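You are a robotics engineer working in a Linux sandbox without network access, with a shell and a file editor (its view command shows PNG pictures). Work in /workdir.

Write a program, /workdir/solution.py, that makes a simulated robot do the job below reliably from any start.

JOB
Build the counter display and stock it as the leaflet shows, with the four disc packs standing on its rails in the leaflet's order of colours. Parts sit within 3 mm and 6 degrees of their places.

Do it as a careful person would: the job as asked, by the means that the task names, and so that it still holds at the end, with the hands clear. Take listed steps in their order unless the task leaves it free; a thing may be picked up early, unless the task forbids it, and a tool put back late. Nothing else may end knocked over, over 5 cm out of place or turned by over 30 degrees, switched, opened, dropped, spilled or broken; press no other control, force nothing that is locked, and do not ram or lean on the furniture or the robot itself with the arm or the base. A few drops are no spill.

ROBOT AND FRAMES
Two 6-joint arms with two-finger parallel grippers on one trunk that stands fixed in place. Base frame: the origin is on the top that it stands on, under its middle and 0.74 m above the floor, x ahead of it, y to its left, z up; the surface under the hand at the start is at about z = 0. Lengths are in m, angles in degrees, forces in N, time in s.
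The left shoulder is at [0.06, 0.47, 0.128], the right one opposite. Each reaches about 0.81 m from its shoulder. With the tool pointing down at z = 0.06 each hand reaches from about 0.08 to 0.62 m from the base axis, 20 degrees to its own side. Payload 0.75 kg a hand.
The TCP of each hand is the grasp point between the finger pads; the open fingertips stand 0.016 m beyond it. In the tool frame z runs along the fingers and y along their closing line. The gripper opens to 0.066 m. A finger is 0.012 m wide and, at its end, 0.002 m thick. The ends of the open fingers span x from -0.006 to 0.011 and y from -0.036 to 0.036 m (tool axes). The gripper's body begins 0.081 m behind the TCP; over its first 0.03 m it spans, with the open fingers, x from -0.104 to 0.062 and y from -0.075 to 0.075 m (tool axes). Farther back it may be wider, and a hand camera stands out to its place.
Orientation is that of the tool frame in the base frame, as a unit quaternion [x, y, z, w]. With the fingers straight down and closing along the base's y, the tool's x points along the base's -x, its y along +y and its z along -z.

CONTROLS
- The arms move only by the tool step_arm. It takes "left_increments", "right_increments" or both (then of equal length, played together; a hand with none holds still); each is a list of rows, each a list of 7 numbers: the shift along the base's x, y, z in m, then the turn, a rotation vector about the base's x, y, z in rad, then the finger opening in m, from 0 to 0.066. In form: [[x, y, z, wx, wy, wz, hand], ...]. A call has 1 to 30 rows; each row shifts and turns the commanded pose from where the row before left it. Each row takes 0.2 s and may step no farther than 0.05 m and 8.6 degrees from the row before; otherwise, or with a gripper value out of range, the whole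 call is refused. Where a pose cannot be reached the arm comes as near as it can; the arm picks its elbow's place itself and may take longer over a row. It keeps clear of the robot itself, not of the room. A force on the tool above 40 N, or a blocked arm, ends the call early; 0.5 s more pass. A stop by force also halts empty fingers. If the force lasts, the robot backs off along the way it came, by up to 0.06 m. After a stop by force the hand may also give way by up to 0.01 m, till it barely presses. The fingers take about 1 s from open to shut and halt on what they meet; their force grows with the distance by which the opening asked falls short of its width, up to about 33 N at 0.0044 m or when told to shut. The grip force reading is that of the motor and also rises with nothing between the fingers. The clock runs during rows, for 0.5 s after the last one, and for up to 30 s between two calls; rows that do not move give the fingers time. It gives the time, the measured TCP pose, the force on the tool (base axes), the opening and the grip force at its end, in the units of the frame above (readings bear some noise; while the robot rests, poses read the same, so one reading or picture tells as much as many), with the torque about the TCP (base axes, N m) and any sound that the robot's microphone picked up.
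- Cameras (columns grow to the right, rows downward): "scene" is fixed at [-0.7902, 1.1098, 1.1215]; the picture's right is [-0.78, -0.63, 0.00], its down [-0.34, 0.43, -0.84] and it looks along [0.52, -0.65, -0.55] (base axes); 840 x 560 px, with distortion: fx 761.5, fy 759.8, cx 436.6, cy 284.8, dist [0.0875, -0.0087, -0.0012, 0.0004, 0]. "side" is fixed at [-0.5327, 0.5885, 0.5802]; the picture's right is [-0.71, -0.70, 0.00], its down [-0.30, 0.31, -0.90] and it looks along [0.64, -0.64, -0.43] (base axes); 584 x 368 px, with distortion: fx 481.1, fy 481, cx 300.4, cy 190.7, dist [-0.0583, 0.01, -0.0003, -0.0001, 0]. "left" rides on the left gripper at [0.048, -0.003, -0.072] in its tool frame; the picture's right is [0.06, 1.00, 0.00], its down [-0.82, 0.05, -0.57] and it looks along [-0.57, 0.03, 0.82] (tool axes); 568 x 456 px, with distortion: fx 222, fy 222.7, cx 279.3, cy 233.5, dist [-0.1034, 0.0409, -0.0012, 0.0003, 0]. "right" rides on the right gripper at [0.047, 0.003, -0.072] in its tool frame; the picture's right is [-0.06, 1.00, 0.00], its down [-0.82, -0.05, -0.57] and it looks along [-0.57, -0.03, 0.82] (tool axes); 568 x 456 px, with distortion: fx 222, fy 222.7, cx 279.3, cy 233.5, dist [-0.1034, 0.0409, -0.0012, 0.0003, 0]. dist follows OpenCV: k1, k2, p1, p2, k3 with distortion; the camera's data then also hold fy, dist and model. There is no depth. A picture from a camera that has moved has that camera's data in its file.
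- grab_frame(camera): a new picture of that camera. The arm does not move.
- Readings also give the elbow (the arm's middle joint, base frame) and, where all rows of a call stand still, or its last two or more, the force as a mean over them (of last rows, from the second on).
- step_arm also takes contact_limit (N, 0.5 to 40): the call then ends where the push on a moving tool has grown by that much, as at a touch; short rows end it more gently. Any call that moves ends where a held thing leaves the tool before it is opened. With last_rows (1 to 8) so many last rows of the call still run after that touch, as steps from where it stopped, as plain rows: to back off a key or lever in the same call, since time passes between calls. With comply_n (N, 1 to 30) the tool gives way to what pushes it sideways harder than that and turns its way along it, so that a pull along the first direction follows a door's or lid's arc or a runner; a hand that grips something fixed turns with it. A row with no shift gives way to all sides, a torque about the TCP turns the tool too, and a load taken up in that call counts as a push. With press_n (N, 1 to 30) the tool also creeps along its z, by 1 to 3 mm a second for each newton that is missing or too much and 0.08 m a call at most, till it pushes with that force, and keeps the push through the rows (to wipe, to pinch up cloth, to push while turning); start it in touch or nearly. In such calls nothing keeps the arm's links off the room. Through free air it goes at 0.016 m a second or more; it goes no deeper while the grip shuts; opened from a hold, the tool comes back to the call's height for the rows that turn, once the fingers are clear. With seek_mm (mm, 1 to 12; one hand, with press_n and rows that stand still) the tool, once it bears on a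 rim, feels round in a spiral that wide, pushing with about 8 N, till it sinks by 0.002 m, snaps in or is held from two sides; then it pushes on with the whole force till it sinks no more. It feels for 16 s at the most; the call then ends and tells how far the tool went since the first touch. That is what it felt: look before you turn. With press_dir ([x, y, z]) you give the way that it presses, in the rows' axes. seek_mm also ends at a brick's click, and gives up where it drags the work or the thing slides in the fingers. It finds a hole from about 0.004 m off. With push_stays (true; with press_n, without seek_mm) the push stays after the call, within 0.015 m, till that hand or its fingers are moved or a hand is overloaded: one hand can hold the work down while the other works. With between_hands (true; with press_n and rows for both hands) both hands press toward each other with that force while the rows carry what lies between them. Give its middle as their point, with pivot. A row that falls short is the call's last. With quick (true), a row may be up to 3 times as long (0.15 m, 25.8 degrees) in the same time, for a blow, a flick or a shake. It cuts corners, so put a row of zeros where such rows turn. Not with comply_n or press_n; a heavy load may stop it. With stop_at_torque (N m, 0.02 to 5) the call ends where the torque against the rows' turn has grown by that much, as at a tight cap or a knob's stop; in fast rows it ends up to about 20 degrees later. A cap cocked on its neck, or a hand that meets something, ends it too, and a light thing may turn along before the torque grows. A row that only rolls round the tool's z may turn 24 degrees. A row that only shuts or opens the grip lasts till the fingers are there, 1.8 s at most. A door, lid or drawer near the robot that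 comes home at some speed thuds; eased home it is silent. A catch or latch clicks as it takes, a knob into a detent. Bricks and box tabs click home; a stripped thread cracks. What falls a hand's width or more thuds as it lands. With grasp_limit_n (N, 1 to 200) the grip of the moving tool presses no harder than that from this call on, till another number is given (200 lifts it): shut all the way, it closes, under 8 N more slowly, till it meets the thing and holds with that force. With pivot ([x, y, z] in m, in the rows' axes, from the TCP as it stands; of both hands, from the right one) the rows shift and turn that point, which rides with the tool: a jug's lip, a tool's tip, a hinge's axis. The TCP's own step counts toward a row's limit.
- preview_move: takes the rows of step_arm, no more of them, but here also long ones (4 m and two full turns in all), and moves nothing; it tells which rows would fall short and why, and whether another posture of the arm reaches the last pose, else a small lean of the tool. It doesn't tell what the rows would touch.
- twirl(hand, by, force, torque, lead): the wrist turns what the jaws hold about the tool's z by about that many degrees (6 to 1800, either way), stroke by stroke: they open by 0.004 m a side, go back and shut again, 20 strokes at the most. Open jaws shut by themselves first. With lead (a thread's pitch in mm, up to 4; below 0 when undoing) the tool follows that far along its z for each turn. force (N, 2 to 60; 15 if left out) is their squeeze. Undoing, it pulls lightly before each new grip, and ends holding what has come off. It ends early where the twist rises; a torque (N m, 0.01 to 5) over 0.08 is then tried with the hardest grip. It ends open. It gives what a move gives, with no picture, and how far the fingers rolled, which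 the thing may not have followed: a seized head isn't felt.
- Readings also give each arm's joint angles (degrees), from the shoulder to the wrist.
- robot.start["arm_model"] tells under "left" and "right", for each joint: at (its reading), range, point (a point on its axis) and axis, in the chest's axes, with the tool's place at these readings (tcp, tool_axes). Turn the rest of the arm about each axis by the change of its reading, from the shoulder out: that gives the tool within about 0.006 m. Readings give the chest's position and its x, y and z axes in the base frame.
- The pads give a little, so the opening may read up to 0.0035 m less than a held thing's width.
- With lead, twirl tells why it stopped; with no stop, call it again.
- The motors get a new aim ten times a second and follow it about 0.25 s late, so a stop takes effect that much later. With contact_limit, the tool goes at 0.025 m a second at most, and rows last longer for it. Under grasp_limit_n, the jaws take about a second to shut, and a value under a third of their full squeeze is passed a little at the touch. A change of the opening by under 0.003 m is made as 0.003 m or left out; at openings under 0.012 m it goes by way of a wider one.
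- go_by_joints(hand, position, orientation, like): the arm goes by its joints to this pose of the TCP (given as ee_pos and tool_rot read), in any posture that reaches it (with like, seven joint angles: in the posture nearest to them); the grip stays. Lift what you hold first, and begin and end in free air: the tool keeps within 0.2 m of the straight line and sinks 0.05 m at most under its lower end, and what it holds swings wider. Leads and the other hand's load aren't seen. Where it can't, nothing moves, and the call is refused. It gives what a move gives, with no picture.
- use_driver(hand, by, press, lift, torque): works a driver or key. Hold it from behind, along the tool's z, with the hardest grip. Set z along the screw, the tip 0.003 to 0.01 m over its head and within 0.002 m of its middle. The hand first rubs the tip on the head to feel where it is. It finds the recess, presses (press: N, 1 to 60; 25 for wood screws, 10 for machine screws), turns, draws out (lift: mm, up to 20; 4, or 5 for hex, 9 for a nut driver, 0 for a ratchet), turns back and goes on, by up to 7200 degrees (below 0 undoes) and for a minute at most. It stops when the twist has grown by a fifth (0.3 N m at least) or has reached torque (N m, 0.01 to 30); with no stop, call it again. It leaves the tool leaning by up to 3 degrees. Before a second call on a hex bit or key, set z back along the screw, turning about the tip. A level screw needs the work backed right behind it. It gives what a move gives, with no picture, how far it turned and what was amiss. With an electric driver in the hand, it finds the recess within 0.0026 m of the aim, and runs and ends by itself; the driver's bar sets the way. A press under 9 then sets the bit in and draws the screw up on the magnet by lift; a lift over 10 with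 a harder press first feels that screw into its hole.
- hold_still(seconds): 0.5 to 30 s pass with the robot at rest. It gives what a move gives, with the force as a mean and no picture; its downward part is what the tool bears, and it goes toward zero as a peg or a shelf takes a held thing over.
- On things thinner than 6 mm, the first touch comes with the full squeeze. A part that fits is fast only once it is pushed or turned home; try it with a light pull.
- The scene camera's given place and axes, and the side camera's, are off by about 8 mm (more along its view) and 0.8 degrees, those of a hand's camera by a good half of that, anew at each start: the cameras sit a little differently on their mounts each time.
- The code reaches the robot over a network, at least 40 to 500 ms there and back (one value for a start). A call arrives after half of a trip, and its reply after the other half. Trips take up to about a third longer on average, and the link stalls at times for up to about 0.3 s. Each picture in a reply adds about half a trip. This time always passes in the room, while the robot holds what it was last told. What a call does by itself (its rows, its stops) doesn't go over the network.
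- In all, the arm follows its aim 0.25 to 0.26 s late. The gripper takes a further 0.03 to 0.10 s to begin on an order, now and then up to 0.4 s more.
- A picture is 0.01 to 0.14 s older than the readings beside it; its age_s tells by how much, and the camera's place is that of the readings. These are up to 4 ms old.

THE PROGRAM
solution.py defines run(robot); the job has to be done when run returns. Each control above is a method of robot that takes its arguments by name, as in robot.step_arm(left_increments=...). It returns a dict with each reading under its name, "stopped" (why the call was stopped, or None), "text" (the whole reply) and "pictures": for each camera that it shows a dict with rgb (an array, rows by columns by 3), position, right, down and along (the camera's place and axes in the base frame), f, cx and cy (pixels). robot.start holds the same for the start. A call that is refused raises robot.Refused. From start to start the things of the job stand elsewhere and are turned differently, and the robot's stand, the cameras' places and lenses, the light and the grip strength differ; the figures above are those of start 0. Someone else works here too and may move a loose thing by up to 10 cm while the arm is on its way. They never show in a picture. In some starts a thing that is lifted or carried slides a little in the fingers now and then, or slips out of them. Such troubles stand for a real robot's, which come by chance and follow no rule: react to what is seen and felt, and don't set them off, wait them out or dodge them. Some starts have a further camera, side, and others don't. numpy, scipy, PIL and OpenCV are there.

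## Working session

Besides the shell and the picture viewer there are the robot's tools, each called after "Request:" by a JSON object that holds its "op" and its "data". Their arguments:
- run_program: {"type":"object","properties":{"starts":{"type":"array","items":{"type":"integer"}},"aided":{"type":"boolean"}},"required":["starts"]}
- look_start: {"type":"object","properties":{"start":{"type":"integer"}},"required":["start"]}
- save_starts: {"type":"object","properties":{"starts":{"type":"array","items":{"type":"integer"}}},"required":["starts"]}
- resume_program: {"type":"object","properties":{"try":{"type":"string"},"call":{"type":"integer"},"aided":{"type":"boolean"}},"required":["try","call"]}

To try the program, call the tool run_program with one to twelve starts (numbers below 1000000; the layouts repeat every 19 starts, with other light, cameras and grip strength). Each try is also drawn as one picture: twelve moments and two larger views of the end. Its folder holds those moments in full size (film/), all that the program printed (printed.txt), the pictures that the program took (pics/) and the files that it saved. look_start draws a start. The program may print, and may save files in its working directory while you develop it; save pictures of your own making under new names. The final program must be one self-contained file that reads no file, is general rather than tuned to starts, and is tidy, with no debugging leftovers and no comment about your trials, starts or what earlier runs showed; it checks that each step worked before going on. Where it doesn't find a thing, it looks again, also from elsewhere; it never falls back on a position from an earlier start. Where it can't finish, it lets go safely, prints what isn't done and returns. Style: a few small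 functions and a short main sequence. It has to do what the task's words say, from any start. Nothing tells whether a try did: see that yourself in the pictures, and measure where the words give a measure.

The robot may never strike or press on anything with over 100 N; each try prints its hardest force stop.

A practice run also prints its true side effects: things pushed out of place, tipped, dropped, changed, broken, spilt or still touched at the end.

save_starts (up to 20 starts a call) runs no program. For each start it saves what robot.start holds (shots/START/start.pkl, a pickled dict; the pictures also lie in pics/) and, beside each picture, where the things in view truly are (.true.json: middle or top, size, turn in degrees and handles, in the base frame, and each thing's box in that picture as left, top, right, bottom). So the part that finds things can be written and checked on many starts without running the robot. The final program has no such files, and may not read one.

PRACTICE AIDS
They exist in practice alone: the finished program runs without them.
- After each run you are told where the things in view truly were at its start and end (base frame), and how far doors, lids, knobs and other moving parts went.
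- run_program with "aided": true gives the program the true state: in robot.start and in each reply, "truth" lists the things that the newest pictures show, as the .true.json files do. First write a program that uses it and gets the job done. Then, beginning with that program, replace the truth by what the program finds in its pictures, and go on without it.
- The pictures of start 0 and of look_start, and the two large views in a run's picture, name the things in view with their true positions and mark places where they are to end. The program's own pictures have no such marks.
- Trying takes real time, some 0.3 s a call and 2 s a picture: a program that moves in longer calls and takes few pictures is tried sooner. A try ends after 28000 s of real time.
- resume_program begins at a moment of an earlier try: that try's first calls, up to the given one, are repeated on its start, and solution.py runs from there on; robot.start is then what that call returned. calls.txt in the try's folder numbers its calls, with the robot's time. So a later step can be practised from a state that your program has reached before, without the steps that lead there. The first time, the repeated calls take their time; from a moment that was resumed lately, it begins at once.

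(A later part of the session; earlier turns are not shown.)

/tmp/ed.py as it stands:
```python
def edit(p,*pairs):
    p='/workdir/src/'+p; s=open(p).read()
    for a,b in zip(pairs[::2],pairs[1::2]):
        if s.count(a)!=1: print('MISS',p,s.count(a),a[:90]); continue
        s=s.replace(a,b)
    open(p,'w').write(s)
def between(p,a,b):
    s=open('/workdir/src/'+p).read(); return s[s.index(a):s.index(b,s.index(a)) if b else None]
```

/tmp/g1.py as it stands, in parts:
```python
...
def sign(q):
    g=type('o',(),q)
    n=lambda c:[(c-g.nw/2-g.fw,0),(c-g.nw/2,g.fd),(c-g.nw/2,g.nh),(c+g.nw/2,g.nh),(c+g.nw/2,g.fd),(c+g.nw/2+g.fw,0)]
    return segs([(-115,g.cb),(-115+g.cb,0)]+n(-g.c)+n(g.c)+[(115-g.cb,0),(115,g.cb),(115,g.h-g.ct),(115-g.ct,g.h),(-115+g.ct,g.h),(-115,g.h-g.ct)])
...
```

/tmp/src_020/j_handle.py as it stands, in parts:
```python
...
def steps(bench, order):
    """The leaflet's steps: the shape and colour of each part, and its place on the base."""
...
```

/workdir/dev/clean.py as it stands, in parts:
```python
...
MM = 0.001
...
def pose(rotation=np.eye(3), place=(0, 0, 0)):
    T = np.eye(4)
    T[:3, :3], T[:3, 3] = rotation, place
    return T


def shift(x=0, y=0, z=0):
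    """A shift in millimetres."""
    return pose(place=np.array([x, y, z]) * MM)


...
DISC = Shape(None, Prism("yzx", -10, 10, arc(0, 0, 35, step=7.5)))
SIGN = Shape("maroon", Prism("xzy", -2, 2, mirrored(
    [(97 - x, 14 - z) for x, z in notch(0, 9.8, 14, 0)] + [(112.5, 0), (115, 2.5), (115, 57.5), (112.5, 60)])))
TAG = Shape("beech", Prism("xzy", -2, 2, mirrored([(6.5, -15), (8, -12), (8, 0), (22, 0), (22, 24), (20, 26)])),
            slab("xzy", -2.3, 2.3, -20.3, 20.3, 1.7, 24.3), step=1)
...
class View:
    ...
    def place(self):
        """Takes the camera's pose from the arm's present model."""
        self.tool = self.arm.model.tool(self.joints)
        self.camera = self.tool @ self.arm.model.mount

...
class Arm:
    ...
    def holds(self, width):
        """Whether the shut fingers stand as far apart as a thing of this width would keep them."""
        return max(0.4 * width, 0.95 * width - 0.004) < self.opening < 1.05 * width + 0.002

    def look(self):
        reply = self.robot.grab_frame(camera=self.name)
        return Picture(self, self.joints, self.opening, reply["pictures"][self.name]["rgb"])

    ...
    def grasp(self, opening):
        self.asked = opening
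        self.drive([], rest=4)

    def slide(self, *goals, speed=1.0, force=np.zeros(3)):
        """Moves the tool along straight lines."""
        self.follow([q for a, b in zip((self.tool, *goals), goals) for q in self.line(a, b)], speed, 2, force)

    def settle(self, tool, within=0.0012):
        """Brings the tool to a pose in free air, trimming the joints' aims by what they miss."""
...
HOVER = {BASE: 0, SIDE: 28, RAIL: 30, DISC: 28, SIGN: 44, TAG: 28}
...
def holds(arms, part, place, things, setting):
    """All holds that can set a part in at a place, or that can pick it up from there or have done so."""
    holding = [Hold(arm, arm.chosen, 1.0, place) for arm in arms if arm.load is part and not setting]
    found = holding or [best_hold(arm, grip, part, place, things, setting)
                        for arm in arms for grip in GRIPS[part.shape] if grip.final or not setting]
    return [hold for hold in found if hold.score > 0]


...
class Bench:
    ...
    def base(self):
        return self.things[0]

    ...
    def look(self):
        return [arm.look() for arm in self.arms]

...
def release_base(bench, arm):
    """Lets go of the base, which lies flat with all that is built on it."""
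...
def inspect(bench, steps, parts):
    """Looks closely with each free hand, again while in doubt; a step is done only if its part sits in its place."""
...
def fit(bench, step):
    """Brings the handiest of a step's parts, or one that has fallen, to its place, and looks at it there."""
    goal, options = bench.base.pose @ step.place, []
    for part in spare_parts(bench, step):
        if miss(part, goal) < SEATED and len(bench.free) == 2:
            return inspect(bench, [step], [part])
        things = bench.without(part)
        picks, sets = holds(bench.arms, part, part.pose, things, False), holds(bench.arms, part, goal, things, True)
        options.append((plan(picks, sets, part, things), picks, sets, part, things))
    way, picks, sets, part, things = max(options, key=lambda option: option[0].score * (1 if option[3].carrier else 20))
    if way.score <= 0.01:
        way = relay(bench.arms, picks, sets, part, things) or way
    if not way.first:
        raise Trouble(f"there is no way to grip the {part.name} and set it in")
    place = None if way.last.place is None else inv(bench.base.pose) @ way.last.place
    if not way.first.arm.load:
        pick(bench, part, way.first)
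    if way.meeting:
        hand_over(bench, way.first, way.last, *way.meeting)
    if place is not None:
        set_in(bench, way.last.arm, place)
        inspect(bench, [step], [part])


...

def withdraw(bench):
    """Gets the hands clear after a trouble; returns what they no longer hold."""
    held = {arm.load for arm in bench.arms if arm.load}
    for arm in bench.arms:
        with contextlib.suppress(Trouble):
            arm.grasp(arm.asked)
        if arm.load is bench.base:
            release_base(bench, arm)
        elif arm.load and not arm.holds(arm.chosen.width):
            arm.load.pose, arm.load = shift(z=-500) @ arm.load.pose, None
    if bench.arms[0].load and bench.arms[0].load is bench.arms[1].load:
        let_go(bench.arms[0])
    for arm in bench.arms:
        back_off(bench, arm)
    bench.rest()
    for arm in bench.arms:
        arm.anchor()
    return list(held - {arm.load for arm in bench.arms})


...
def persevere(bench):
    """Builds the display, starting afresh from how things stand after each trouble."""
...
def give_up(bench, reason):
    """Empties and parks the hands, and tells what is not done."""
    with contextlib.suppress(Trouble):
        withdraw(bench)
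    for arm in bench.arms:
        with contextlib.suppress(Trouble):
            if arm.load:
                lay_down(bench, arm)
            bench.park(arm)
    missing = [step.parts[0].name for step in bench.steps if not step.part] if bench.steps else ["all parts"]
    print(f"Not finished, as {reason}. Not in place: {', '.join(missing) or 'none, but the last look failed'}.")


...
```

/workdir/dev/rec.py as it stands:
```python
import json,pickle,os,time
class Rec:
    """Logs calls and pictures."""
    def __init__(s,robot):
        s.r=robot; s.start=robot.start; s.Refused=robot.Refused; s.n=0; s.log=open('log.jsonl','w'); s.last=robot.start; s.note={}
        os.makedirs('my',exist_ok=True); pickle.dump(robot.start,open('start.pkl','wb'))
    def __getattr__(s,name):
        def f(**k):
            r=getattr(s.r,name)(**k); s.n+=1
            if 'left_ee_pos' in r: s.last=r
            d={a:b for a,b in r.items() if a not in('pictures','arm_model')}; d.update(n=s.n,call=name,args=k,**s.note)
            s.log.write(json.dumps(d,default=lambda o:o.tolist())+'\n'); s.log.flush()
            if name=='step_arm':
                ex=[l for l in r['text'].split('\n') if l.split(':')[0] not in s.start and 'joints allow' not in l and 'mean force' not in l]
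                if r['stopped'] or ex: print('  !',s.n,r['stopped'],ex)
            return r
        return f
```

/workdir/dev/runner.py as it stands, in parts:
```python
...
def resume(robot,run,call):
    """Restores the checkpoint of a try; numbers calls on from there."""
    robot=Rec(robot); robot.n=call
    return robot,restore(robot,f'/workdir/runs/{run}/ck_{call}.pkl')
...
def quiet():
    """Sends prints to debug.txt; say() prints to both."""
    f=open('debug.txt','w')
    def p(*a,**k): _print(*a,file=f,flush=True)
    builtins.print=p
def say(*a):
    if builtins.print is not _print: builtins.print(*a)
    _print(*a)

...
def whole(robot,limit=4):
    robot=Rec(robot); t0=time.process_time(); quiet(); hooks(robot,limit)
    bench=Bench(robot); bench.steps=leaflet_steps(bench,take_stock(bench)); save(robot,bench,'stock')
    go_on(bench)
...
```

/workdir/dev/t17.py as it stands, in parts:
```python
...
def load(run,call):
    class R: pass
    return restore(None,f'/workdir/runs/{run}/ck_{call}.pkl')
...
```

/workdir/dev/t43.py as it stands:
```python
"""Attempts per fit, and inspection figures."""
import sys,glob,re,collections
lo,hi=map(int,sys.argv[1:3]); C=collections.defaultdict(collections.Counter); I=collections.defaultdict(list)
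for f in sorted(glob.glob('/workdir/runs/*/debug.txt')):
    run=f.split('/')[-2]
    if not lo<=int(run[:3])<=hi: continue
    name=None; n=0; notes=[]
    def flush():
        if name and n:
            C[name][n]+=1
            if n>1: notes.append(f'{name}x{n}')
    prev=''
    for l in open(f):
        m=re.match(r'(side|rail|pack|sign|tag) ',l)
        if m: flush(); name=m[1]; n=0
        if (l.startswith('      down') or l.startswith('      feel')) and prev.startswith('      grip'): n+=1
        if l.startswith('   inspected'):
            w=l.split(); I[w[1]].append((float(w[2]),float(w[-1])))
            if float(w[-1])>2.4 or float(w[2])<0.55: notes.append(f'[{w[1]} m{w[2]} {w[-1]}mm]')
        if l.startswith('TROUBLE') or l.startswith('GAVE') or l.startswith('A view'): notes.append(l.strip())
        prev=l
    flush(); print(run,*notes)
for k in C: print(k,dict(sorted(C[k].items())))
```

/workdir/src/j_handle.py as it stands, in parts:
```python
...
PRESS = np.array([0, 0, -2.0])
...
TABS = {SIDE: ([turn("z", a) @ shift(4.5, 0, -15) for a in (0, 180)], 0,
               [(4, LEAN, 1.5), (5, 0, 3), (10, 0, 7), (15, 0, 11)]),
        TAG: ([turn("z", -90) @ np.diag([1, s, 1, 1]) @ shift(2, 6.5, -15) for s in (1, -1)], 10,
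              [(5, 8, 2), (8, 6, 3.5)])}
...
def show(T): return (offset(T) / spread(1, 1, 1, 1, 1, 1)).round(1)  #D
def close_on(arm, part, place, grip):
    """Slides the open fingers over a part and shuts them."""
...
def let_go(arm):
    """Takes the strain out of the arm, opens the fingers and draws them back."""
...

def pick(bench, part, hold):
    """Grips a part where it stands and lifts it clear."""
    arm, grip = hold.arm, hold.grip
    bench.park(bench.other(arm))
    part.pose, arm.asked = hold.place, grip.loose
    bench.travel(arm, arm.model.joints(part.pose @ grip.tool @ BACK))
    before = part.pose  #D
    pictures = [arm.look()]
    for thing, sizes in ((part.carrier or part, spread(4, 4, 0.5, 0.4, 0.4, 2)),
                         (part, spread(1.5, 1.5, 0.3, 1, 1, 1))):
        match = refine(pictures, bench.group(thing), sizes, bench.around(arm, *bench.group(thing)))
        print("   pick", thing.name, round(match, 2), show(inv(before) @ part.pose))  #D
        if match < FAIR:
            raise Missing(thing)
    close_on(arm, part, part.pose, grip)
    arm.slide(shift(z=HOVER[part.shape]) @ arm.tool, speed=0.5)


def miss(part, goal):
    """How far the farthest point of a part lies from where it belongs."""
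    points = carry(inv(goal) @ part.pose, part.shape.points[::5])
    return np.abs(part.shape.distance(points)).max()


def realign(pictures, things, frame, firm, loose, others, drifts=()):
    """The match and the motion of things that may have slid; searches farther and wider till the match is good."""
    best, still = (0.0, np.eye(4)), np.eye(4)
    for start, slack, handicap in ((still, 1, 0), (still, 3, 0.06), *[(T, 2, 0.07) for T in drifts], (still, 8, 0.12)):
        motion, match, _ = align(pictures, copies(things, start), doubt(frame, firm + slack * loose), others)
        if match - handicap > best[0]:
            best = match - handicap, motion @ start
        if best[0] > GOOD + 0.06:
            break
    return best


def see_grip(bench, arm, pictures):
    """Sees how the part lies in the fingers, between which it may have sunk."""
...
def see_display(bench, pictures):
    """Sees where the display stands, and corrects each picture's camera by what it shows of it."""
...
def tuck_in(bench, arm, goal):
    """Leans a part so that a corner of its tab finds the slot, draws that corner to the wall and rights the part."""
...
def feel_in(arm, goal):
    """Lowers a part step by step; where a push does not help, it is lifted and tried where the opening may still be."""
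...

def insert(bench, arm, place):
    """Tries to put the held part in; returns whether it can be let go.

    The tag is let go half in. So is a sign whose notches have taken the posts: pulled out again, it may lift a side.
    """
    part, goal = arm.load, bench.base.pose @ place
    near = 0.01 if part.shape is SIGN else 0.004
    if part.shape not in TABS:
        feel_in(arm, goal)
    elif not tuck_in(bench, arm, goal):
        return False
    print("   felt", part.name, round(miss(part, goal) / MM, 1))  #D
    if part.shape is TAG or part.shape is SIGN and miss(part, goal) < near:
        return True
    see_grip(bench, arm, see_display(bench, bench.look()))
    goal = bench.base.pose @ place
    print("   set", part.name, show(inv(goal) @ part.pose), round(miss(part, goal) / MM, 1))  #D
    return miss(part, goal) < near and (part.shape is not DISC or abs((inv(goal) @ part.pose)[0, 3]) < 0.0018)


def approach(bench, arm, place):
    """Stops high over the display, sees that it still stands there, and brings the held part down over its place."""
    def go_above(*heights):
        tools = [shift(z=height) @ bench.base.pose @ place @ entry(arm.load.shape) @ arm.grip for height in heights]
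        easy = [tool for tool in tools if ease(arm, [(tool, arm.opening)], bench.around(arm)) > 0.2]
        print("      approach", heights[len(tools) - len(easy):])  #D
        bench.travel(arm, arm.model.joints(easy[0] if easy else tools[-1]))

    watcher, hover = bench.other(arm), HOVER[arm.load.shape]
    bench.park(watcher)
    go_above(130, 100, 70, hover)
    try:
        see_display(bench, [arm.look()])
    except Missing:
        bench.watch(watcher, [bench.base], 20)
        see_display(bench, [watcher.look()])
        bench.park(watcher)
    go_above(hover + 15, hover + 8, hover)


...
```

```bash
cd /workdir && python - <<'E'
import sys; sys.path.insert(0,'/tmp')
from ed import *
edit('j_handle.py',
'''def pick(bench, part, hold):
    """Grips a part where it stands and lifts it clear."""''','''def take(bench, part, hold):
    """Grips a part where it stands."""''',
'''    close_on(arm, part, part.pose, grip)
    arm.slide(shift(z=HOVER[part.shape]) @ arm.tool, speed=0.5)
''','''    close_on(arm, part, part.pose, grip)


def pick(bench, part, hold):
    """Grips a part and lifts it clear."""
    take(bench, part, hold)
    hold.arm.slide(shift(z=HOVER[part.shape]) @ hold.arm.tool, speed=0.5)


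def push_home(bench, part, hold):
    """Grips a part that stands high in its slots and pushes it down."""
    take(bench, part, hold)
    hold.arm.slide(shift(z=-4) @ hold.arm.tool, speed=0.5, force=PRESS)
    let_go(hold.arm)
''',
'''def realign(''','''def caught(part, goal):
    """Whether a part is the sign, with the posts in its notches. Pulled out again, it may take a side with it."""
    return part.shape is SIGN and miss(part, goal) < 0.012


def realign(''',
between('j_handle.py','def insert(','def approach('),
'''def insert(bench, arm, place):
    """Tries to put the held part in; returns whether it can be let go, which for the tag is half in."""
    part, goal = arm.load, bench.base.pose @ place
    if part.shape not in TABS:
        feel_in(arm, goal)
    elif not tuck_in(bench, arm, goal):
        return False
    print("   felt", part.name, round(miss(part, goal) / MM, 1))  #D
    if part.shape is TAG or caught(part, goal):
        return True
    see_grip(bench, arm, see_display(bench, bench.look()))
    goal = bench.base.pose @ place
    print("   set", part.name, show(inv(goal) @ part.pose), round(miss(part, goal) / MM, 1))  #D
    centred = part.shape is not DISC or abs((inv(goal) @ part.pose)[0, 3]) < 0.0018
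    return caught(part, goal) or centred and miss(part, goal) < 0.004


''')
edit('k_job.py',
'''    if not way.first.arm.load:
        pick(bench, part, way.first)
''','''    if caught(part, goal):
        push_home(bench, part, way.first)
        return inspect(bench, [step], [part])
    if not way.first.arm.load:
        pick(bench, part, way.first)
''',
'''def withdraw(bench):
''','''def check_load(bench, arm):
    """Lets go of what must not be lifted. A load that has slipped out over its place is first looked for there."""
    part = arm.load
    goal = bench.base.pose @ next(step.place for step in bench.steps if not step.part)
    if part is bench.base:
        release_base(bench, arm)
    elif not arm.holds(arm.chosen.width):
        arm.load = None
        part.pose = goal if norm(part.pose[:2, 3] - goal[:2, 3]) < 0.03 else shift(z=-500) @ part.pose
    elif caught(part, goal):
        let_go(arm)


def withdraw(bench):
''',
'''        if arm.load is bench.base:
            release_base(bench, arm)
        elif arm.load and not arm.holds(arm.chosen.width):
            arm.load.pose, arm.load = shift(z=-500) @ arm.load.pose, None
''','''        if arm.load:
            check_load(bench, arm)
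''')
E
sh dev/build.sh; awk 'length>120' dev/clean.py; cat >> dev/runner.py <<'E'
def hover_drop(names):
    """Practice only: opens the fingers once for each of these parts as it hovers over its place."""
    todo=list(names); ins0=M.insert
    def ins1(bench,arm,place):
        if arm.load.name in todo:
            todo.remove(arm.load.name); arm.settle(bench.base.pose@place@shift(z=HOVER[arm.load.shape]-2)@arm.grip)
            say('DROP',arm.robot.n,arm.load.name)
            with contextlib.suppress(Trouble): arm.grasp(arm.chosen.width+0.008)
            arm.grasp(0.0); say('  still held')
        return ins0(bench,arm,place)
    M.insert=ins1
E
cat > solution.py <<'E'
import sys; sys.path.insert(0,'/workdir/dev')
from runner import *
def run(robot):
    robot,bench=resume(robot,'048_start167',416); quiet()
    step=bench.steps[8]; sign=step.parts[0]
    M.fit(bench,step); say('seated',bool(step.part))
    for k in range(3):
        step.part=None; sign.carrier=None; sign.pose=shift(z=3.2)@sign.pose
        M.fit(bench,step); say(k,'pushed, seated',bool(step.part))
    M.persevere(bench); say('DONE')
E
```

```text
(no output)
```

Request:
{"op": "resume_program", "data": {"try": "048_start167", "call": 416}}

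```text
start 167: the program ran to its end; ended at 1625 s after 148 calls; force stops 0; side effects: none; picture: runs/051_start167/film.png
truly, at the start (base frame, m): display base middle [0.375, 0.032, 0.011], turned -92.0 degrees; display side middle [0.408, 0.315, 0.069], turned -101.0 degrees; display side middle [0.397, 0.261, 0.069], turned -101.0 degrees; price tag middle [0.382, 0.211, 0.025], turned -101.0 degrees; header sign middle [0.205, 0.207, 0.035], turned -65.0 degrees; beaded rail middle [0.257, -0.25, 0.019], turned -99.0 degrees; beaded rail middle [0.308, -0.258, 0.019], turned -99.0 degrees; disc pack middle [0.236, -0.034, 0.035], turned 140.0 degrees; disc pack middle [0.536, -0.43, 0.035], turned -70.0 degrees; disc pack middle [0.155, -0.125, 0.035], turned -28.0 degrees; disc pack middle [0.556, -0.159, 0.035], turned 170.0 degrees; rail rest middle [0.282, -0.254, 0.011], turned -99.0 degrees; sign rest middle [0.205, 0.207, 0.008], turned -65.0 degrees; pack rest middle [0.42, -0.245, 0.007], turned -90.0 degrees; parts rack middle [0.392, 0.262, 0.01], turned -101.0 degrees; leaflet middle [0.606, 0.114, 0.133], turned -93.0 degrees
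truly, at the end (base frame, m): display base middle [0.374, 0.033, 0.011], turned -92.0 degrees; display side middle [0.385, 0.13, 0.071], turned -92.0 degrees; display side middle [0.377, -0.064, 0.071], turned -92.0 degrees; price tag middle [0.314, 0.036, 0.027], turned -92.0 degrees; header sign middle [0.426, 0.031, 0.13], turned 88.0 degrees; beaded rail middle [0.391, 0.032, 0.042], turned 88.0 degrees; beaded rail middle [0.342, 0.034, 0.042], turned -92.0 degrees; disc pack middle [0.369, 0.096, 0.073], turned 88.0 degrees; disc pack middle [0.367, 0.055, 0.073], turned 88.0 degrees; disc pack middle [0.365, 0.014, 0.073], turned 88.0 degrees; disc pack middle [0.364, -0.028, 0.073], turned 88.0 degrees; rail rest middle [0.282, -0.254, 0.011], turned -99.0 degrees; sign rest middle [0.208, 0.209, 0.008], turned -63.0 degrees; parts rack middle [0.392, 0.266, 0.01], turned -101.0 degrees; clamp bar middle [0.265, -0.67, 0.016], turned -90.0 degrees; punch carrier middle [0.16, -0.67, 0.017], turned -90.0 degrees
seated True
0 pushed, seated True
1 pushed, seated True
2 pushed, seated True
DONE
```

```bash
cd /workdir; cat > solution.py <<'E'
import sys; sys.path.insert(0,'/workdir/dev')
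from runner import *
def run(robot):
    k=int(os.getcwd().split('start')[-1]) if 'start' in os.getcwd() else int(abs(robot.start['left_ee_pos'][0])*1e4)
    hover_drop([['rail','pack','sign'],['side','pack','sign'],['pack','rail','sign','tag']][k%3])
    whole(robot,limit=8)
E
```

```text
(no output)
```

Request:
{"op": "run_program", "data": {"starts": [171,172,173,174,175,176]}}

```text
start 171: the program ran to its end; ended at 1836 s after 570 calls; force stops 0; side effects: none; picture: runs/052_start171/film.png
truly, at the start (base frame, m): display base middle [0.238, 0.05, 0.011], turned -8.0 degrees; display side middle [0.351, 0.307, 0.069], turned -78.0 degrees; display side middle [0.363, 0.254, 0.069], turned -78.0 degrees; price tag middle [0.369, 0.202, 0.025], turned -78.0 degrees; header sign middle [0.215, 0.281, 0.035], turned -114.0 degrees; beaded rail middle [0.216, -0.246, 0.019], turned -86.0 degrees; beaded rail middle [0.268, -0.243, 0.019], turned -86.0 degrees; disc pack middle [0.269, -0.428, 0.035], turned -85.0 degrees; disc pack middle [0.04, -0.27, 0.035], turned 2.0 degrees; disc pack middle [0.1, -0.127, 0.035], turned -86.0 degrees; disc pack middle [0.425, -0.46, 0.035], turned -72.0 degrees; leaflet middle [0.569, -0.002, 0.133], turned -90.0 degrees; rail rest middle [0.241, -0.244, 0.011], turned -86.0 degrees; pack rest middle [0.37, -0.245, 0.007], turned -90.0 degrees; parts rack middle [0.358, 0.252, 0.01], turned -78.0 degrees; sign rest middle [0.215, 0.281, 0.008], turned -114.0 degrees
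truly, at the end (base frame, m): display base middle [0.238, 0.049, 0.011], turned -8.0 degrees; display side middle [0.335, 0.043, 0.071], turned -8.0 degrees; display side middle [0.143, 0.07, 0.071], turned -8.0 degrees; price tag middle [0.23, -0.01, 0.027], turned -8.0 degrees; header sign middle [0.246, 0.101, 0.13], turned 172.0 degrees; beaded rail middle [0.24, 0.066, 0.042], turned -8.0 degrees; beaded rail middle [0.233, 0.017, 0.042], turned -8.0 degrees; disc pack middle [0.175, 0.05, 0.073], turned -8.0 degrees; disc pack middle [0.216, 0.044, 0.073], turned -8.0 degrees; disc pack middle [0.257, 0.039, 0.073], turned 172.0 degrees; disc pack middle [0.298, 0.033, 0.073], turned -8.0 degrees; sign rest middle [0.214, 0.282, 0.008], turned -115.0 degrees; rail rest middle [0.242, -0.244, 0.011], turned -86.0 degrees; parts rack middle [0.356, 0.256, 0.01], turned -79.0 degrees; pack rest middle [0.37, -0.245, 0.007], turned -90.0 degrees; clamp bar middle [0.215, -0.67, 0.016], turned -90.0 degrees
DROP 186 rail
  still held
TROUBLE 197 2 the right arm was stopped: stopped in row 4 (right hand): the held thing left the tool; the commanded pose is now the measured one
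DROP 300 pack
TROUBLE 302 4 the pack slipped out of the fingers
DROP 477 sign
TROUBLE 479 8 the sign slipped out of the fingers
DONE 310

start 172: the program ran to its end; ended at 1657 s after 548 calls; force stops 0; side effects: none; picture: runs/052_start172/film.png
truly, at the start (base frame, m): display base middle [0.259, 0.025, 0.011], turned -150.0 degrees; display side middle [0.365, 0.308, 0.069], turned -96.0 degrees; display side middle [0.359, 0.253, 0.069], turned -96.0 degrees; price tag middle [0.349, 0.202, 0.025], turned -96.0 degrees; header sign middle [0.236, 0.276, 0.035], turned -68.0 degrees; beaded rail middle [0.222, -0.29, 0.019], turned -88.0 degrees; beaded rail middle [0.274, -0.288, 0.019], turned -88.0 degrees; disc pack middle [0.144, -0.235, 0.035], turned 148.0 degrees; disc pack middle [0.557, -0.246, 0.035], turned 27.0 degrees; disc pack middle [0.455, -0.377, 0.035], turned -99.0 degrees; disc pack middle [0.374, -0.215, 0.04], turned -87.0 degrees; pack rest middle [0.376, -0.242, 0.007], turned -87.0 degrees; parts rack middle [0.354, 0.254, 0.01], turned -96.0 degrees; leaflet middle [0.548, 0.022, 0.133], turned -88.0 degrees; rail rest middle [0.247, -0.289, 0.011], turned -88.0 degrees; sign rest middle [0.236, 0.276, 0.008], turned -68.0 degrees
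truly, at the end (base frame, m): display base middle [0.26, 0.027, 0.011], turned -151.0 degrees; display side middle [0.348, 0.068, 0.071], turned -150.0 degrees; display side middle [0.179, -0.028, 0.071], turned -151.0 degrees; price tag middle [0.231, 0.079, 0.027], turned -151.0 degrees; header sign middle [0.286, -0.019, 0.13], turned -151.0 degrees; beaded rail middle [0.268, 0.012, 0.042], turned -151.0 degrees; beaded rail middle [0.244, 0.054, 0.042], turned 29.0 degrees; disc pack middle [0.311, 0.064, 0.073], turned -151.0 degrees; disc pack middle [0.273, 0.043, 0.073], turned 29.0 degrees; disc pack middle [0.238, 0.023, 0.073], turned -151.0 degrees; disc pack middle [0.202, 0.002, 0.073], turned 29.0 degrees; rail rest middle [0.247, -0.289, 0.011], turned -88.0 degrees; sign rest middle [0.236, 0.276, 0.008], turned -68.0 degrees; parts rack middle [0.353, 0.256, 0.01], turned -97.0 degrees; pack rest middle [0.375, -0.243, 0.007], turned -87.0 degrees; clamp bar middle [0.215, -0.67, 0.016], turned -90.0 degrees
DROP 92 side
TROUBLE 94 0 the side slipped out of the fingers
DROP 275 pack
TROUBLE 277 4 the pack slipped out of the fingers
DROP 461 sign
TROUBLE 463 8 the sign slipped out of the fingers
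DONE 295

start 173: the program ran to its end; ended at 1777 s after 563 calls; force stops 0; side effects: none; picture: runs/052_start173/film.png
truly, at the start (base frame, m): display base middle [0.308, 0.02, 0.011], turned -90.0 degrees; display side middle [0.388, 0.349, 0.069], turned -112.0 degrees; display side middle [0.367, 0.298, 0.069], turned -112.0 degrees; price tag middle [0.343, 0.252, 0.025], turned -112.0 degrees; header sign middle [0.156, 0.218, 0.035], turned -88.0 degrees; beaded rail middle [0.146, -0.258, 0.019], turned -72.0 degrees; beaded rail middle [0.195, -0.243, 0.019], turned -72.0 degrees; disc pack middle [0.168, -0.042, 0.035], turned 126.0 degrees; disc pack middle [0.412, 0.006, 0.035], turned -13.0 degrees; disc pack middle [0.501, -0.388, 0.035], turned 21.0 degrees; disc pack middle [0.37, -0.154, 0.041], turned 60.0 degrees; pack rest middle [0.375, -0.241, 0.007], turned -87.0 degrees; rail rest middle [0.17, -0.251, 0.011], turned -72.0 degrees; parts rack middle [0.363, 0.3, 0.01], turned -112.0 degrees; sign rest middle [0.156, 0.218, 0.008], turned -88.0 degrees; leaflet middle [0.56, 0.058, 0.133], turned -91.0 degrees
truly, at the end (base frame, m): display base middle [0.306, 0.026, 0.011], turned -90.0 degrees; display side middle [0.314, 0.123, 0.071], turned -90.0 degrees; display side middle [0.314, -0.071, 0.071], turned -90.0 degrees; price tag middle [0.247, 0.026, 0.027], turned -90.0 degrees; header sign middle [0.359, 0.026, 0.13], turned -90.0 degrees; beaded rail middle [0.324, 0.026, 0.042], turned -90.0 degrees; beaded rail middle [0.275, 0.026, 0.042], turned -90.0 degrees; disc pack middle [0.299, 0.088, 0.073], turned 90.0 degrees; disc pack middle [0.299, 0.046, 0.073], turned 90.0 degrees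; disc pack middle [0.299, 0.006, 0.073], turned 90.0 degrees; disc pack middle [0.299, -0.036, 0.073], turned 90.0 degrees; parts rack middle [0.363, 0.301, 0.01], turned -112.0 degrees; rail rest middle [0.169, -0.251, 0.011], turned -72.0 degrees; sign rest middle [0.156, 0.218, 0.008], turned -88.0 degrees; pack rest middle [0.374, -0.241, 0.007], turned -87.0 degrees; clamp bar middle [0.215, -0.67, 0.016], turned -90.0 degrees
DROP 177 rail
TROUBLE 179 2 the rail slipped out of the fingers
DROP 273 pack
TROUBLE 275 4 the pack slipped out of the fingers
DROP 457 sign
TROUBLE 459 8 the sign slipped out of the fingers
DROP 521 tag
  still held
DONE 319

start 174: the program ran to its end; ended at 1891 s after 546 calls; force stops 0; side effects: none; picture: runs/052_start174/film.png
truly, at the start (base frame, m): display base middle [0.279, 0.02, 0.011], turned -87.0 degrees; display side middle [0.377, 0.349, 0.069], turned -112.0 degrees; display side middle [0.357, 0.299, 0.069], turned -112.0 degrees; price tag middle [0.332, 0.252, 0.025], turned -112.0 degrees; header sign middle [0.218, 0.317, 0.035], turned -79.0 degrees; beaded rail middle [0.202, -0.274, 0.019], turned -99.0 degrees; beaded rail middle [0.253, -0.282, 0.019], turned -99.0 degrees; disc pack middle [0.265, -0.454, 0.035], turned 14.0 degrees; disc pack middle [0.419, -0.071, 0.035], turned -156.0 degrees; disc pack middle [0.435, -0.38, 0.035], turned -19.0 degrees; disc pack middle [0.132, -0.017, 0.035], turned -140.0 degrees; parts rack middle [0.352, 0.3, 0.01], turned -112.0 degrees; pack rest middle [0.37, -0.245, 0.007], turned -90.0 degrees; leaflet middle [0.566, 0.034, 0.133], turned -87.0 degrees; sign rest middle [0.218, 0.317, 0.008], turned -79.0 degrees; rail rest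 middle [0.227, -0.278, 0.011], turned -99.0 degrees
truly, at the end (base frame, m): display base middle [0.279, 0.022, 0.011], turned -87.0 degrees; display side middle [0.293, -0.074, 0.071], turned -86.0 degrees; display side middle [0.281, 0.12, 0.071], turned -87.0 degrees; price tag middle [0.219, 0.018, 0.027], turned -87.0 degrees; header sign middle [0.332, 0.025, 0.13], turned -86.0 degrees; beaded rail middle [0.296, 0.023, 0.042], turned -87.0 degrees; beaded rail middle [0.247, 0.02, 0.042], turned -87.0 degrees; disc pack middle [0.268, 0.084, 0.073], turned 93.0 degrees; disc pack middle [0.27, 0.043, 0.073], turned 93.0 degrees; disc pack middle [0.273, 0.002, 0.073], turned 93.0 degrees; disc pack middle [0.276, -0.04, 0.073], turned 93.0 degrees; sign rest middle [0.217, 0.317, 0.008], turned -79.0 degrees; rail rest middle [0.229, -0.279, 0.011], turned -99.0 degrees; parts rack middle [0.353, 0.3, 0.01], turned -112.0 degrees; pack rest middle [0.37, -0.245, 0.007], turned -90.0 degrees; clamp bar middle [0.215, -0.67, 0.016], turned -90.0 degrees
DROP 173 rail
TROUBLE 175 2 the rail slipped out of the fingers
DROP 269 pack
TROUBLE 271 4 the pack slipped out of the fingers
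DROP 449 sign
TROUBLE 451 8 the sign slipped out of the fingers
DONE 305

start 175: the program ran to its end; ended at 1604 s after 565 calls; force stops 0; side effects: none; picture: runs/052_start175/film.png
truly, at the start (base frame, m): display base middle [0.35, 0.019, 0.011], turned -101.0 degrees; display side middle [0.394, 0.35, 0.069], turned -88.0 degrees; display side middle [0.396, 0.295, 0.069], turned -88.0 degrees; price tag middle [0.393, 0.243, 0.025], turned -88.0 degrees; header sign middle [0.247, 0.332, 0.035], turned -125.0 degrees; beaded rail middle [0.162, -0.224, 0.019], turned -91.0 degrees; beaded rail middle [0.214, -0.225, 0.019], turned -91.0 degrees; disc pack middle [0.46, -0.367, 0.035], turned 92.0 degrees; disc pack middle [0.187, 0.125, 0.035], turned 45.0 degrees; disc pack middle [0.283, -0.432, 0.035], turned -101.0 degrees; disc pack middle [0.214, 0.024, 0.035], turned -24.0 degrees; leaflet middle [0.559, -0.019, 0.133], turned -89.0 degrees; parts rack middle [0.391, 0.295, 0.01], turned -88.0 degrees; sign rest middle [0.247, 0.332, 0.008], turned -125.0 degrees; pack rest middle [0.37, -0.245, 0.007], turned -90.0 degrees; rail rest middle [0.187, -0.225, 0.011], turned -91.0 degrees
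truly, at the end (base frame, m): display base middle [0.348, 0.018, 0.011], turned -101.0 degrees; display side middle [0.374, 0.112, 0.071], turned -101.0 degrees; display side middle [0.337, -0.079, 0.071], turned -101.0 degrees; price tag middle [0.289, 0.029, 0.027], turned -101.0 degrees; header sign middle [0.4, 0.008, 0.13], turned 79.0 degrees; beaded rail middle [0.365, 0.015, 0.042], turned -101.0 degrees; beaded rail middle [0.317, 0.025, 0.042], turned 79.0 degrees; disc pack middle [0.353, 0.082, 0.073], turned -101.0 degrees; disc pack middle [0.345, 0.041, 0.073], turned -101.0 degrees; disc pack middle [0.337, 0.0, 0.073], turned 79.0 degrees; disc pack middle [0.329, -0.041, 0.073], turned 79.0 degrees; sign rest middle [0.247, 0.332, 0.008], turned -125.0 degrees; parts rack middle [0.391, 0.298, 0.01], turned -87.0 degrees; rail rest middle [0.188, -0.225, 0.011], turned -92.0 degrees; pack rest middle [0.37, -0.245, 0.007], turned -90.0 degrees; clamp bar middle [0.215, -0.67, 0.016], turned -90.0 degrees
DROP 101 side
  still held
DROP 292 pack
TROUBLE 294 4 the pack slipped out of the fingers
DROP 476 sign
TROUBLE 478 8 the sign slipped out of the fingers
DONE 285

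start 176: the program ran to its end; ended at 2258 s after 651 calls; force stops 0; side effects: none; picture: runs/052_start176/film.png
truly, at the start (base frame, m): display base middle [0.236, -0.027, 0.011], turned -92.0 degrees; display side middle [0.409, 0.286, 0.069], turned -80.0 degrees; display side middle [0.418, 0.232, 0.069], turned -80.0 degrees; price tag middle [0.422, 0.18, 0.025], turned -80.0 degrees; header sign middle [0.256, 0.268, 0.035], turned -79.0 degrees; beaded rail middle [0.194, -0.277, 0.019], turned -108.0 degrees; beaded rail middle [0.243, -0.293, 0.019], turned -108.0 degrees; disc pack middle [0.485, -0.327, 0.035], turned 146.0 degrees; disc pack middle [0.41, -0.405, 0.035], turned 141.0 degrees; disc pack middle [0.394, -0.061, 0.035], turned -28.0 degrees; disc pack middle [0.36, 0.054, 0.035], turned -44.0 degrees; parts rack middle [0.414, 0.231, 0.01], turned -80.0 degrees; sign rest middle [0.256, 0.268, 0.008], turned -79.0 degrees; rail rest middle [0.218, -0.285, 0.011], turned -108.0 degrees; pack rest middle [0.394, -0.276, 0.007], turned -85.0 degrees; leaflet middle [0.619, -0.03, 0.133], turned -90.0 degrees
truly, at the end (base frame, m): display base middle [0.236, -0.028, 0.011], turned -92.0 degrees; display side middle [0.247, 0.069, 0.071], turned -92.0 degrees; display side middle [0.239, -0.125, 0.071], turned -92.0 degrees; price tag middle [0.176, -0.026, 0.027], turned -92.0 degrees; header sign middle [0.288, -0.03, 0.13], turned -92.0 degrees; beaded rail middle [0.253, -0.028, 0.042], turned -92.0 degrees; beaded rail middle [0.204, -0.026, 0.042], turned 88.0 degrees; disc pack middle [0.231, 0.036, 0.073], turned -92.0 degrees; disc pack middle [0.229, -0.006, 0.073], turned -92.0 degrees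; disc pack middle [0.227, -0.047, 0.073], turned -92.0 degrees; disc pack middle [0.226, -0.091, 0.073], turned -92.0 degrees; rail rest middle [0.218, -0.286, 0.011], turned -108.0 degrees; sign rest middle [0.256, 0.268, 0.008], turned -78.0 degrees; pack rest middle [0.394, -0.276, 0.007], turned -85.0 degrees; parts rack middle [0.413, 0.237, 0.01], turned -79.0 degrees; clamp bar middle [0.265, -0.72, 0.016], turned -90.0 degrees
TROUBLE 149 1 the side was not seen in the fingers
DROP 201 rail
TROUBLE 203 2 the rail slipped out of the fingers
DROP 327 pack
TROUBLE 329 4 the pack slipped out of the fingers
DROP 509 sign
TROUBLE 511 8 the sign slipped out of the fingers
DROP 574 tag
TROUBLE 576 9 the tag slipped out of the fingers
TROUBLE 615 9 there is no way to grip the tag and set it in
TROUBLE 627 9 there is no way to grip the tag and set it in
TROUBLE 637 9 there is no way to grip the tag and set it in
TROUBLE 651 9 there is no way to grip the tag and set it in
GAVE UP
```

```bash
cd /workdir; python dev/t43.py 52 52 | cut -c1-400; sed -n '/^tag/,$p' runs/052_start176/debug.txt | cut -c1-130; sed -n '/fit 0/,/fit 1/p' runs/052_start176/debug.txt | cut -c1-130; grep -h "found" runs/052_*/debug.txt | awk '{print}' | grep -v "plan\|rack\|rest" | grep -v " 0.035\]\| 0.04 \]" | cut -c1-80; sed -n '/DROP 186/,/fit 2/p' runs/052_start171/debug.txt | cut -c1-130
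```

```text
052_start171 TROUBLE 197 2 the right arm was stopped: stopped in row 4 (right hand): the held thing left the tool; the commanded pose is now the measured one TROUBLE 302 4 the pack slipped out of the fingers TROUBLE 479 8 the sign slipped out of the fingers
052_start172 TROUBLE 94 0 the side slipped out of the fingers TROUBLE 277 4 the pack slipped out of the fingers TROUBLE 463 8 the sign slipped out of the fingers
052_start173 TROUBLE 179 2 the rail slipped out of the fingers TROUBLE 275 4 the pack slipped out of the fingers TROUBLE 459 8 the sign slipped out of the fingers
052_start174 TROUBLE 175 2 the rail slipped out of the fingers TROUBLE 271 4 the pack slipped out of the fingers TROUBLE 451 8 the sign slipped out of the fingers
052_start175 TROUBLE 294 4 the pack slipped out of the fingers TROUBLE 478 8 the sign slipped out of the fingers [pack m0.75 2.6mm]
052_start176 TROUBLE 149 1 the side was not seen in the fingers TROUBLE 203 2 the rail slipped out of the fingers TROUBLE 329 4 the pack slipped out of the fingers TROUBLE 511 8 the sign slipped out of the fingers TROUBLE 576 9 the tag slipped out of the fingers TROUBLE 615 9 there is no way to grip the tag and set it in TROUBLE 627 9 there is no way to grip the tag and set it in TROUBLE 637 9 the
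side {1: 11}
rail {1: 9}
pack {1: 18}
tag {1: 5}
tag   0.77 left 1.00 grip 4 left 0.77 grip 4  11 10
   pick rack 0.76 [-1.3  1.8  0.3  0.1  0.2  0.5]
   pick tag 0.8 [-2.   1.7  0.2  0.1 -0.   0.4]
      shut [ 0.5  0.9  0.5 -0.2 -0.  -0.3] 0.0026
      approach (130, 100, 70, 28)
      display 0.63 [-0.   1.   1.  -0.1  0.  -0.1] 0.65 [ 0.1 -0.4  0.5]
      approach (43, 36, 28)
      display 0.64 [-0.3 -0.6  0.2  0.2 -0.1 -0.1] 0.50 [-0.3  0.1  0.1] 0.73 [ 0.1  0.1 -0.2]
      grip 0.54 [-0.4  1.2 -8.3  0.7  0.9  0.5]
DROP 574 tag
Looking again, as the tag slipped out of the fingers.
CHECKPOINT 576 trouble
TROUBLE 576 9 the tag slipped out of the fingers
   found tag beech 0.53 0.3 [ 0.19 -0.02  0.03]
      display 0.62 [-0.1 -0.3 -0.2  0.3  0.1 -0.1] 0.68 [ 0.   0.6 -0.1] 0.71 [ 0.5 -0.1 -0.5]
   inspected pack 0.76 [-0.9 -0.   0.1 -0.9 -0.3 -0.1] 1.1
   inspected pack 0.83 [-1.5 -0.1  0.1 -0.2  0.1 -0.1] 1.5
   inspected pack 0.76 [-1.5  0.   0.4 -0.8  0.1 -0.3] 1.7
   inspected pack 0.74 [ 0.8 -0.1  0.3 -1.3 -0.2  0.1] 0.9
   inspected sign 0.88 [ 0.1 -0.1  0.1 -0.  -0.   0. ] 0.1
Looking again, as there is no way to grip the tag and set it in.
CHECKPOINT 615 trouble
TROUBLE 615 9 there is no way to grip the tag and set it in
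      display 0.61 [ 1.1  0.1 -0.2 -0.2 -0.1  0.1] 0.63 [ 0.4 -0.2  0.1] 0.69 [-0.6  0.  -0.5]
   inspected pack 0.83 [-1.7  0.1 -0.7  0.2 -0.1 -0.3] 1.8
   inspected pack 0.85 [-1.5  0.1  0.5 -0.1  0.1 -0. ] 1.5
   inspected pack 0.83 [-1.9  0.1  0.3 -0.2  0.4 -0. ] 2.1
   inspected pack 0.85 [ 0.8  0.  -0.1 -0.  -0.   0.2] 1.0
   inspected sign 0.9 [ 0.1 -0.1 -0.2 -0.2  0.   0.1] 0.3
Looking again, as there is no way to grip the tag and set it in.
CHECKPOINT 627 trouble
TROUBLE 627 9 there is no way to grip the tag and set it in
      display 0.65 [-0.4 -0.3 -0.3 -0.1  0.   0.1] 0.61 [ 0.7 -0.2  0.4] 0.78 [-0.4  0.1 -0.4]
   inspected pack 0.81 [-1.4  0.2 -0.2 -0.2  0.2 -0.3] 1.6
   inspected pack 0.81 [-1.6  0.1  0.3  0.  -0.1 -0. ] 1.7
   inspected pack 0.79 [-1.8  0.1  0.2 -0.2  0.1 -0.1] 1.9
   inspected pack 0.84 [ 0.9  0.1 -0.1  0.4 -0.1  0.2] 1.0
   inspected sign 0.94 [ 0.3 -0.1 -0.1 -0.1  0.   0. ] 0.3
Looking again, as there is no way to grip the tag and set it in.
CHECKPOINT 637 trouble
TROUBLE 637 9 there is no way to grip the tag and set it in
      display 0.66 [-0.3  0.2 -0.4 -0.  -0.1 -0.1] 0.58 [0.8 0.1 0.8] 0.79 [ 0.1  0.1 -0.3]
   inspected pack 0.75 [-1.6 -0.  -0.2 -0.   0.7 -0.3] 2.0
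   inspected pack 0.83 [-1.5  0.1 -0.  -0.2  0.  -0.1] 1.6
   inspected pack 0.85 [-1.6  0.  -0.1 -0.2  0.1 -0.2] 1.7
   inspected pack 0.81 [ 1.1  0.  -0.5 -0.6  0.1  0. ] 1.2
   inspected sign 0.89 [ 0.3 -0.2 -0.1 -0.2  0.   0. ] 0.4
Looking again, as there is no way to grip the tag and set it in.
CHECKPOINT 651 trouble
TROUBLE 651 9 there is no way to grip the tag and set it in
GAVE UP 
CHECKPOINT 133 fit 0
side  0.78 left 0.88 grip 12 left 0.88 grip 12  50 16
   pick rack 0.7 [-1.  -1.2  0.4  0.   0.1  0.4]
   pick side 0.7 [-0.9 -1.2  0.4 -0.1  0.   0.3]
      shut [-1.   1.   1.9 -0.4  0.  -0.4] 0.0079
      approach (130, 100, 70, 28)
      display 0.74 [-0.2 -0.8  0.1 -0.1 -0.1 -0. ] 0.74 [-0. -0. -0.]
      approach (43, 36, 28)
      display 0.68 [ 0.1  0.3 -0.3  0.   0.  -0.4] 0.67 [-0.1 -0.8  0.2] 0.73 [ 0.  -0.1 -0.1]
      grip 0.24 [ 0.4  0.6  0.5  3.8 -0.4 -0.1]
Looking again, as the side was not seen in the fingers.
CHECKPOINT 149 trouble
TROUBLE 149 1 the side was not seen in the fingers
   workability 0.77
side  0.88 left 1.00 grip 12 left 0.88 grip 12  1 17
      approach (130, 100, 70, 28)
      display 0.74 [-0.7 -0.7  0.  -0.  -0.   0.4] 0.74 [-0. -0. -0.]
      approach (43, 36, 28)
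      display 0.67 [ 0.4  0.6 -0.5  0.1 -0.  -0.1] 0.79 [ 0.1 -0.5  0.6] 0.69 [-0.4  0.  -0.3]
      grip 0.66 [ -0.7   5.8 -21.8 -17.5  -0.3   0.1]
      down [-2.8  0.9 -1.2  0.1 12.4  0.5]
      drag [-0.3  1.2 -2.7  0.2 12.2 -0. ]
      yaw [ 0.5  1.1 -4.9  0.4 12.2  0.6]
      deeper [ 0.6  0.9 -4.7  0.3 11.9  0.5]
      deeper [ 1.3  1.2 -8.4  0.7  0.1  0.6]
      deeper [  0.9   1.3 -14.3   0.7  -0.1   0.5]
      deeper [ -0.5   0.7 -14.8   0.1   0.1   0.1]
   felt side 0.9
      display 0.7 [-0.1 -0.6 -0.5 -0.  -0.2  0.1] 0.57 [ 0.2 -0.3  0.4] 0.85 [-0.4  0.6  0.6]
      grip 0.77 [-0.4  0.  -0.5  0.1  0.3  0.1]
   set side [0.3 0.1 0.6 0.1 0.4 0.1] 1.1
      display 0.66 [ 1.4  0.7  1.   0.  -0.  -0.1] 0.71 [ 0.  -0.6  0.2] 0.90 [-0.3  0.4  0. ]
   inspected side 0.77 [ 0.1 -0.2 -0.   0.   0.2  0.1] 0.4
CHECKPOINT 184 fit 1
   found pack green 0.82 0.57 [ 0.423 -0.456  0.036]
   found pack white 0.84 0.59 [ 0.038 -0.267  0.036]
   found rail beech 0.72 0.63 [0.237 0.069 0.042]
   found pack pink 0.87 0.72 [0.172 0.053 0.073]
   found sign maroon 0.81 0.3 [0.242 0.104 0.13 ]
   found pack pink 0.83 0.74 [ 0.145 -0.235  0.034]
   found pack yellow 0.84 0.72 [ 0.457 -0.377  0.034]
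   found side beech 0.72 0.45 [ 0.178 -0.029  0.07 ]
   found pack pink 0.87 0.78 [0.312 0.065 0.073]
   found sign maroon 0.8 0.3 [ 0.286 -0.019  0.13 ]
   found pack green 0.84 0.84 [ 0.376 -0.15   0.041]
   found rail beech 0.74 0.56 [0.327 0.03  0.042]
   found pack pink 0.83 0.77 [0.303 0.092 0.073]
   found sign maroon 0.78 0.3 [0.364 0.031 0.13 ]
   found pack yellow 0.87 0.66 [ 0.431 -0.383  0.034]
   found pack white 0.75 0.76 [ 0.417 -0.073  0.034]
   found rail beech 0.73 0.58 [0.294 0.021 0.042]
   found pack pink 0.87 0.74 [0.266 0.082 0.073]
   found sign maroon 0.86 0.3 [0.33  0.023 0.13 ]
   found pack pink 0.75 0.71 [ 0.456 -0.369  0.036]
   found pack white 0.85 0.62 [0.185 0.126 0.034]
   found pack pink 0.87 0.73 [0.35  0.082 0.073]
   found sign maroon 0.82 0.3 [0.397 0.008 0.13 ]
   found pack green 0.77 0.82 [0.366 0.056 0.034]
   found rail beech 0.71 0.53 [ 0.255 -0.027  0.051]
   found pack pink 0.75 0.77 [0.236 0.036 0.074]
   found sign maroon 0.79 0.3 [ 0.294 -0.029  0.13 ]
   found tag beech 0.53 0.3 [ 0.19 -0.02  0.03]
DROP 186 rail
  still held
      feel [0. 0.] [ 0.5 -0.  17.6  0.1 -0.   0.2] 0
  ! 196 stopped in row 4 (right hand): the held thing left the tool; the commanded pose is now the measured one ['stopped in row 4
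Looking again, as the right arm was stopped: stopped in row 4 (right hand): the held thing left the tool; the commanded pose is no
CHECKPOINT 197 trouble
TROUBLE 197 2 the right arm was stopped: stopped in row 4 (right hand): the held thing left the tool; the commanded pose is now th
   found rail beech 0.72 0.63 [0.237 0.069 0.042]
      display 0.82 [-0.  -0.4  0.2 -0.   0.1 -0. ] 0.84 [ 0.1  0.1 -0. ] 0.84 [-0.2 -0.  -0. ]
   inspected rail 0.69 [-0.5  0.4  0.2  0.4  0.2 -0. ] 0.7
CHECKPOINT 236 fit 2
```

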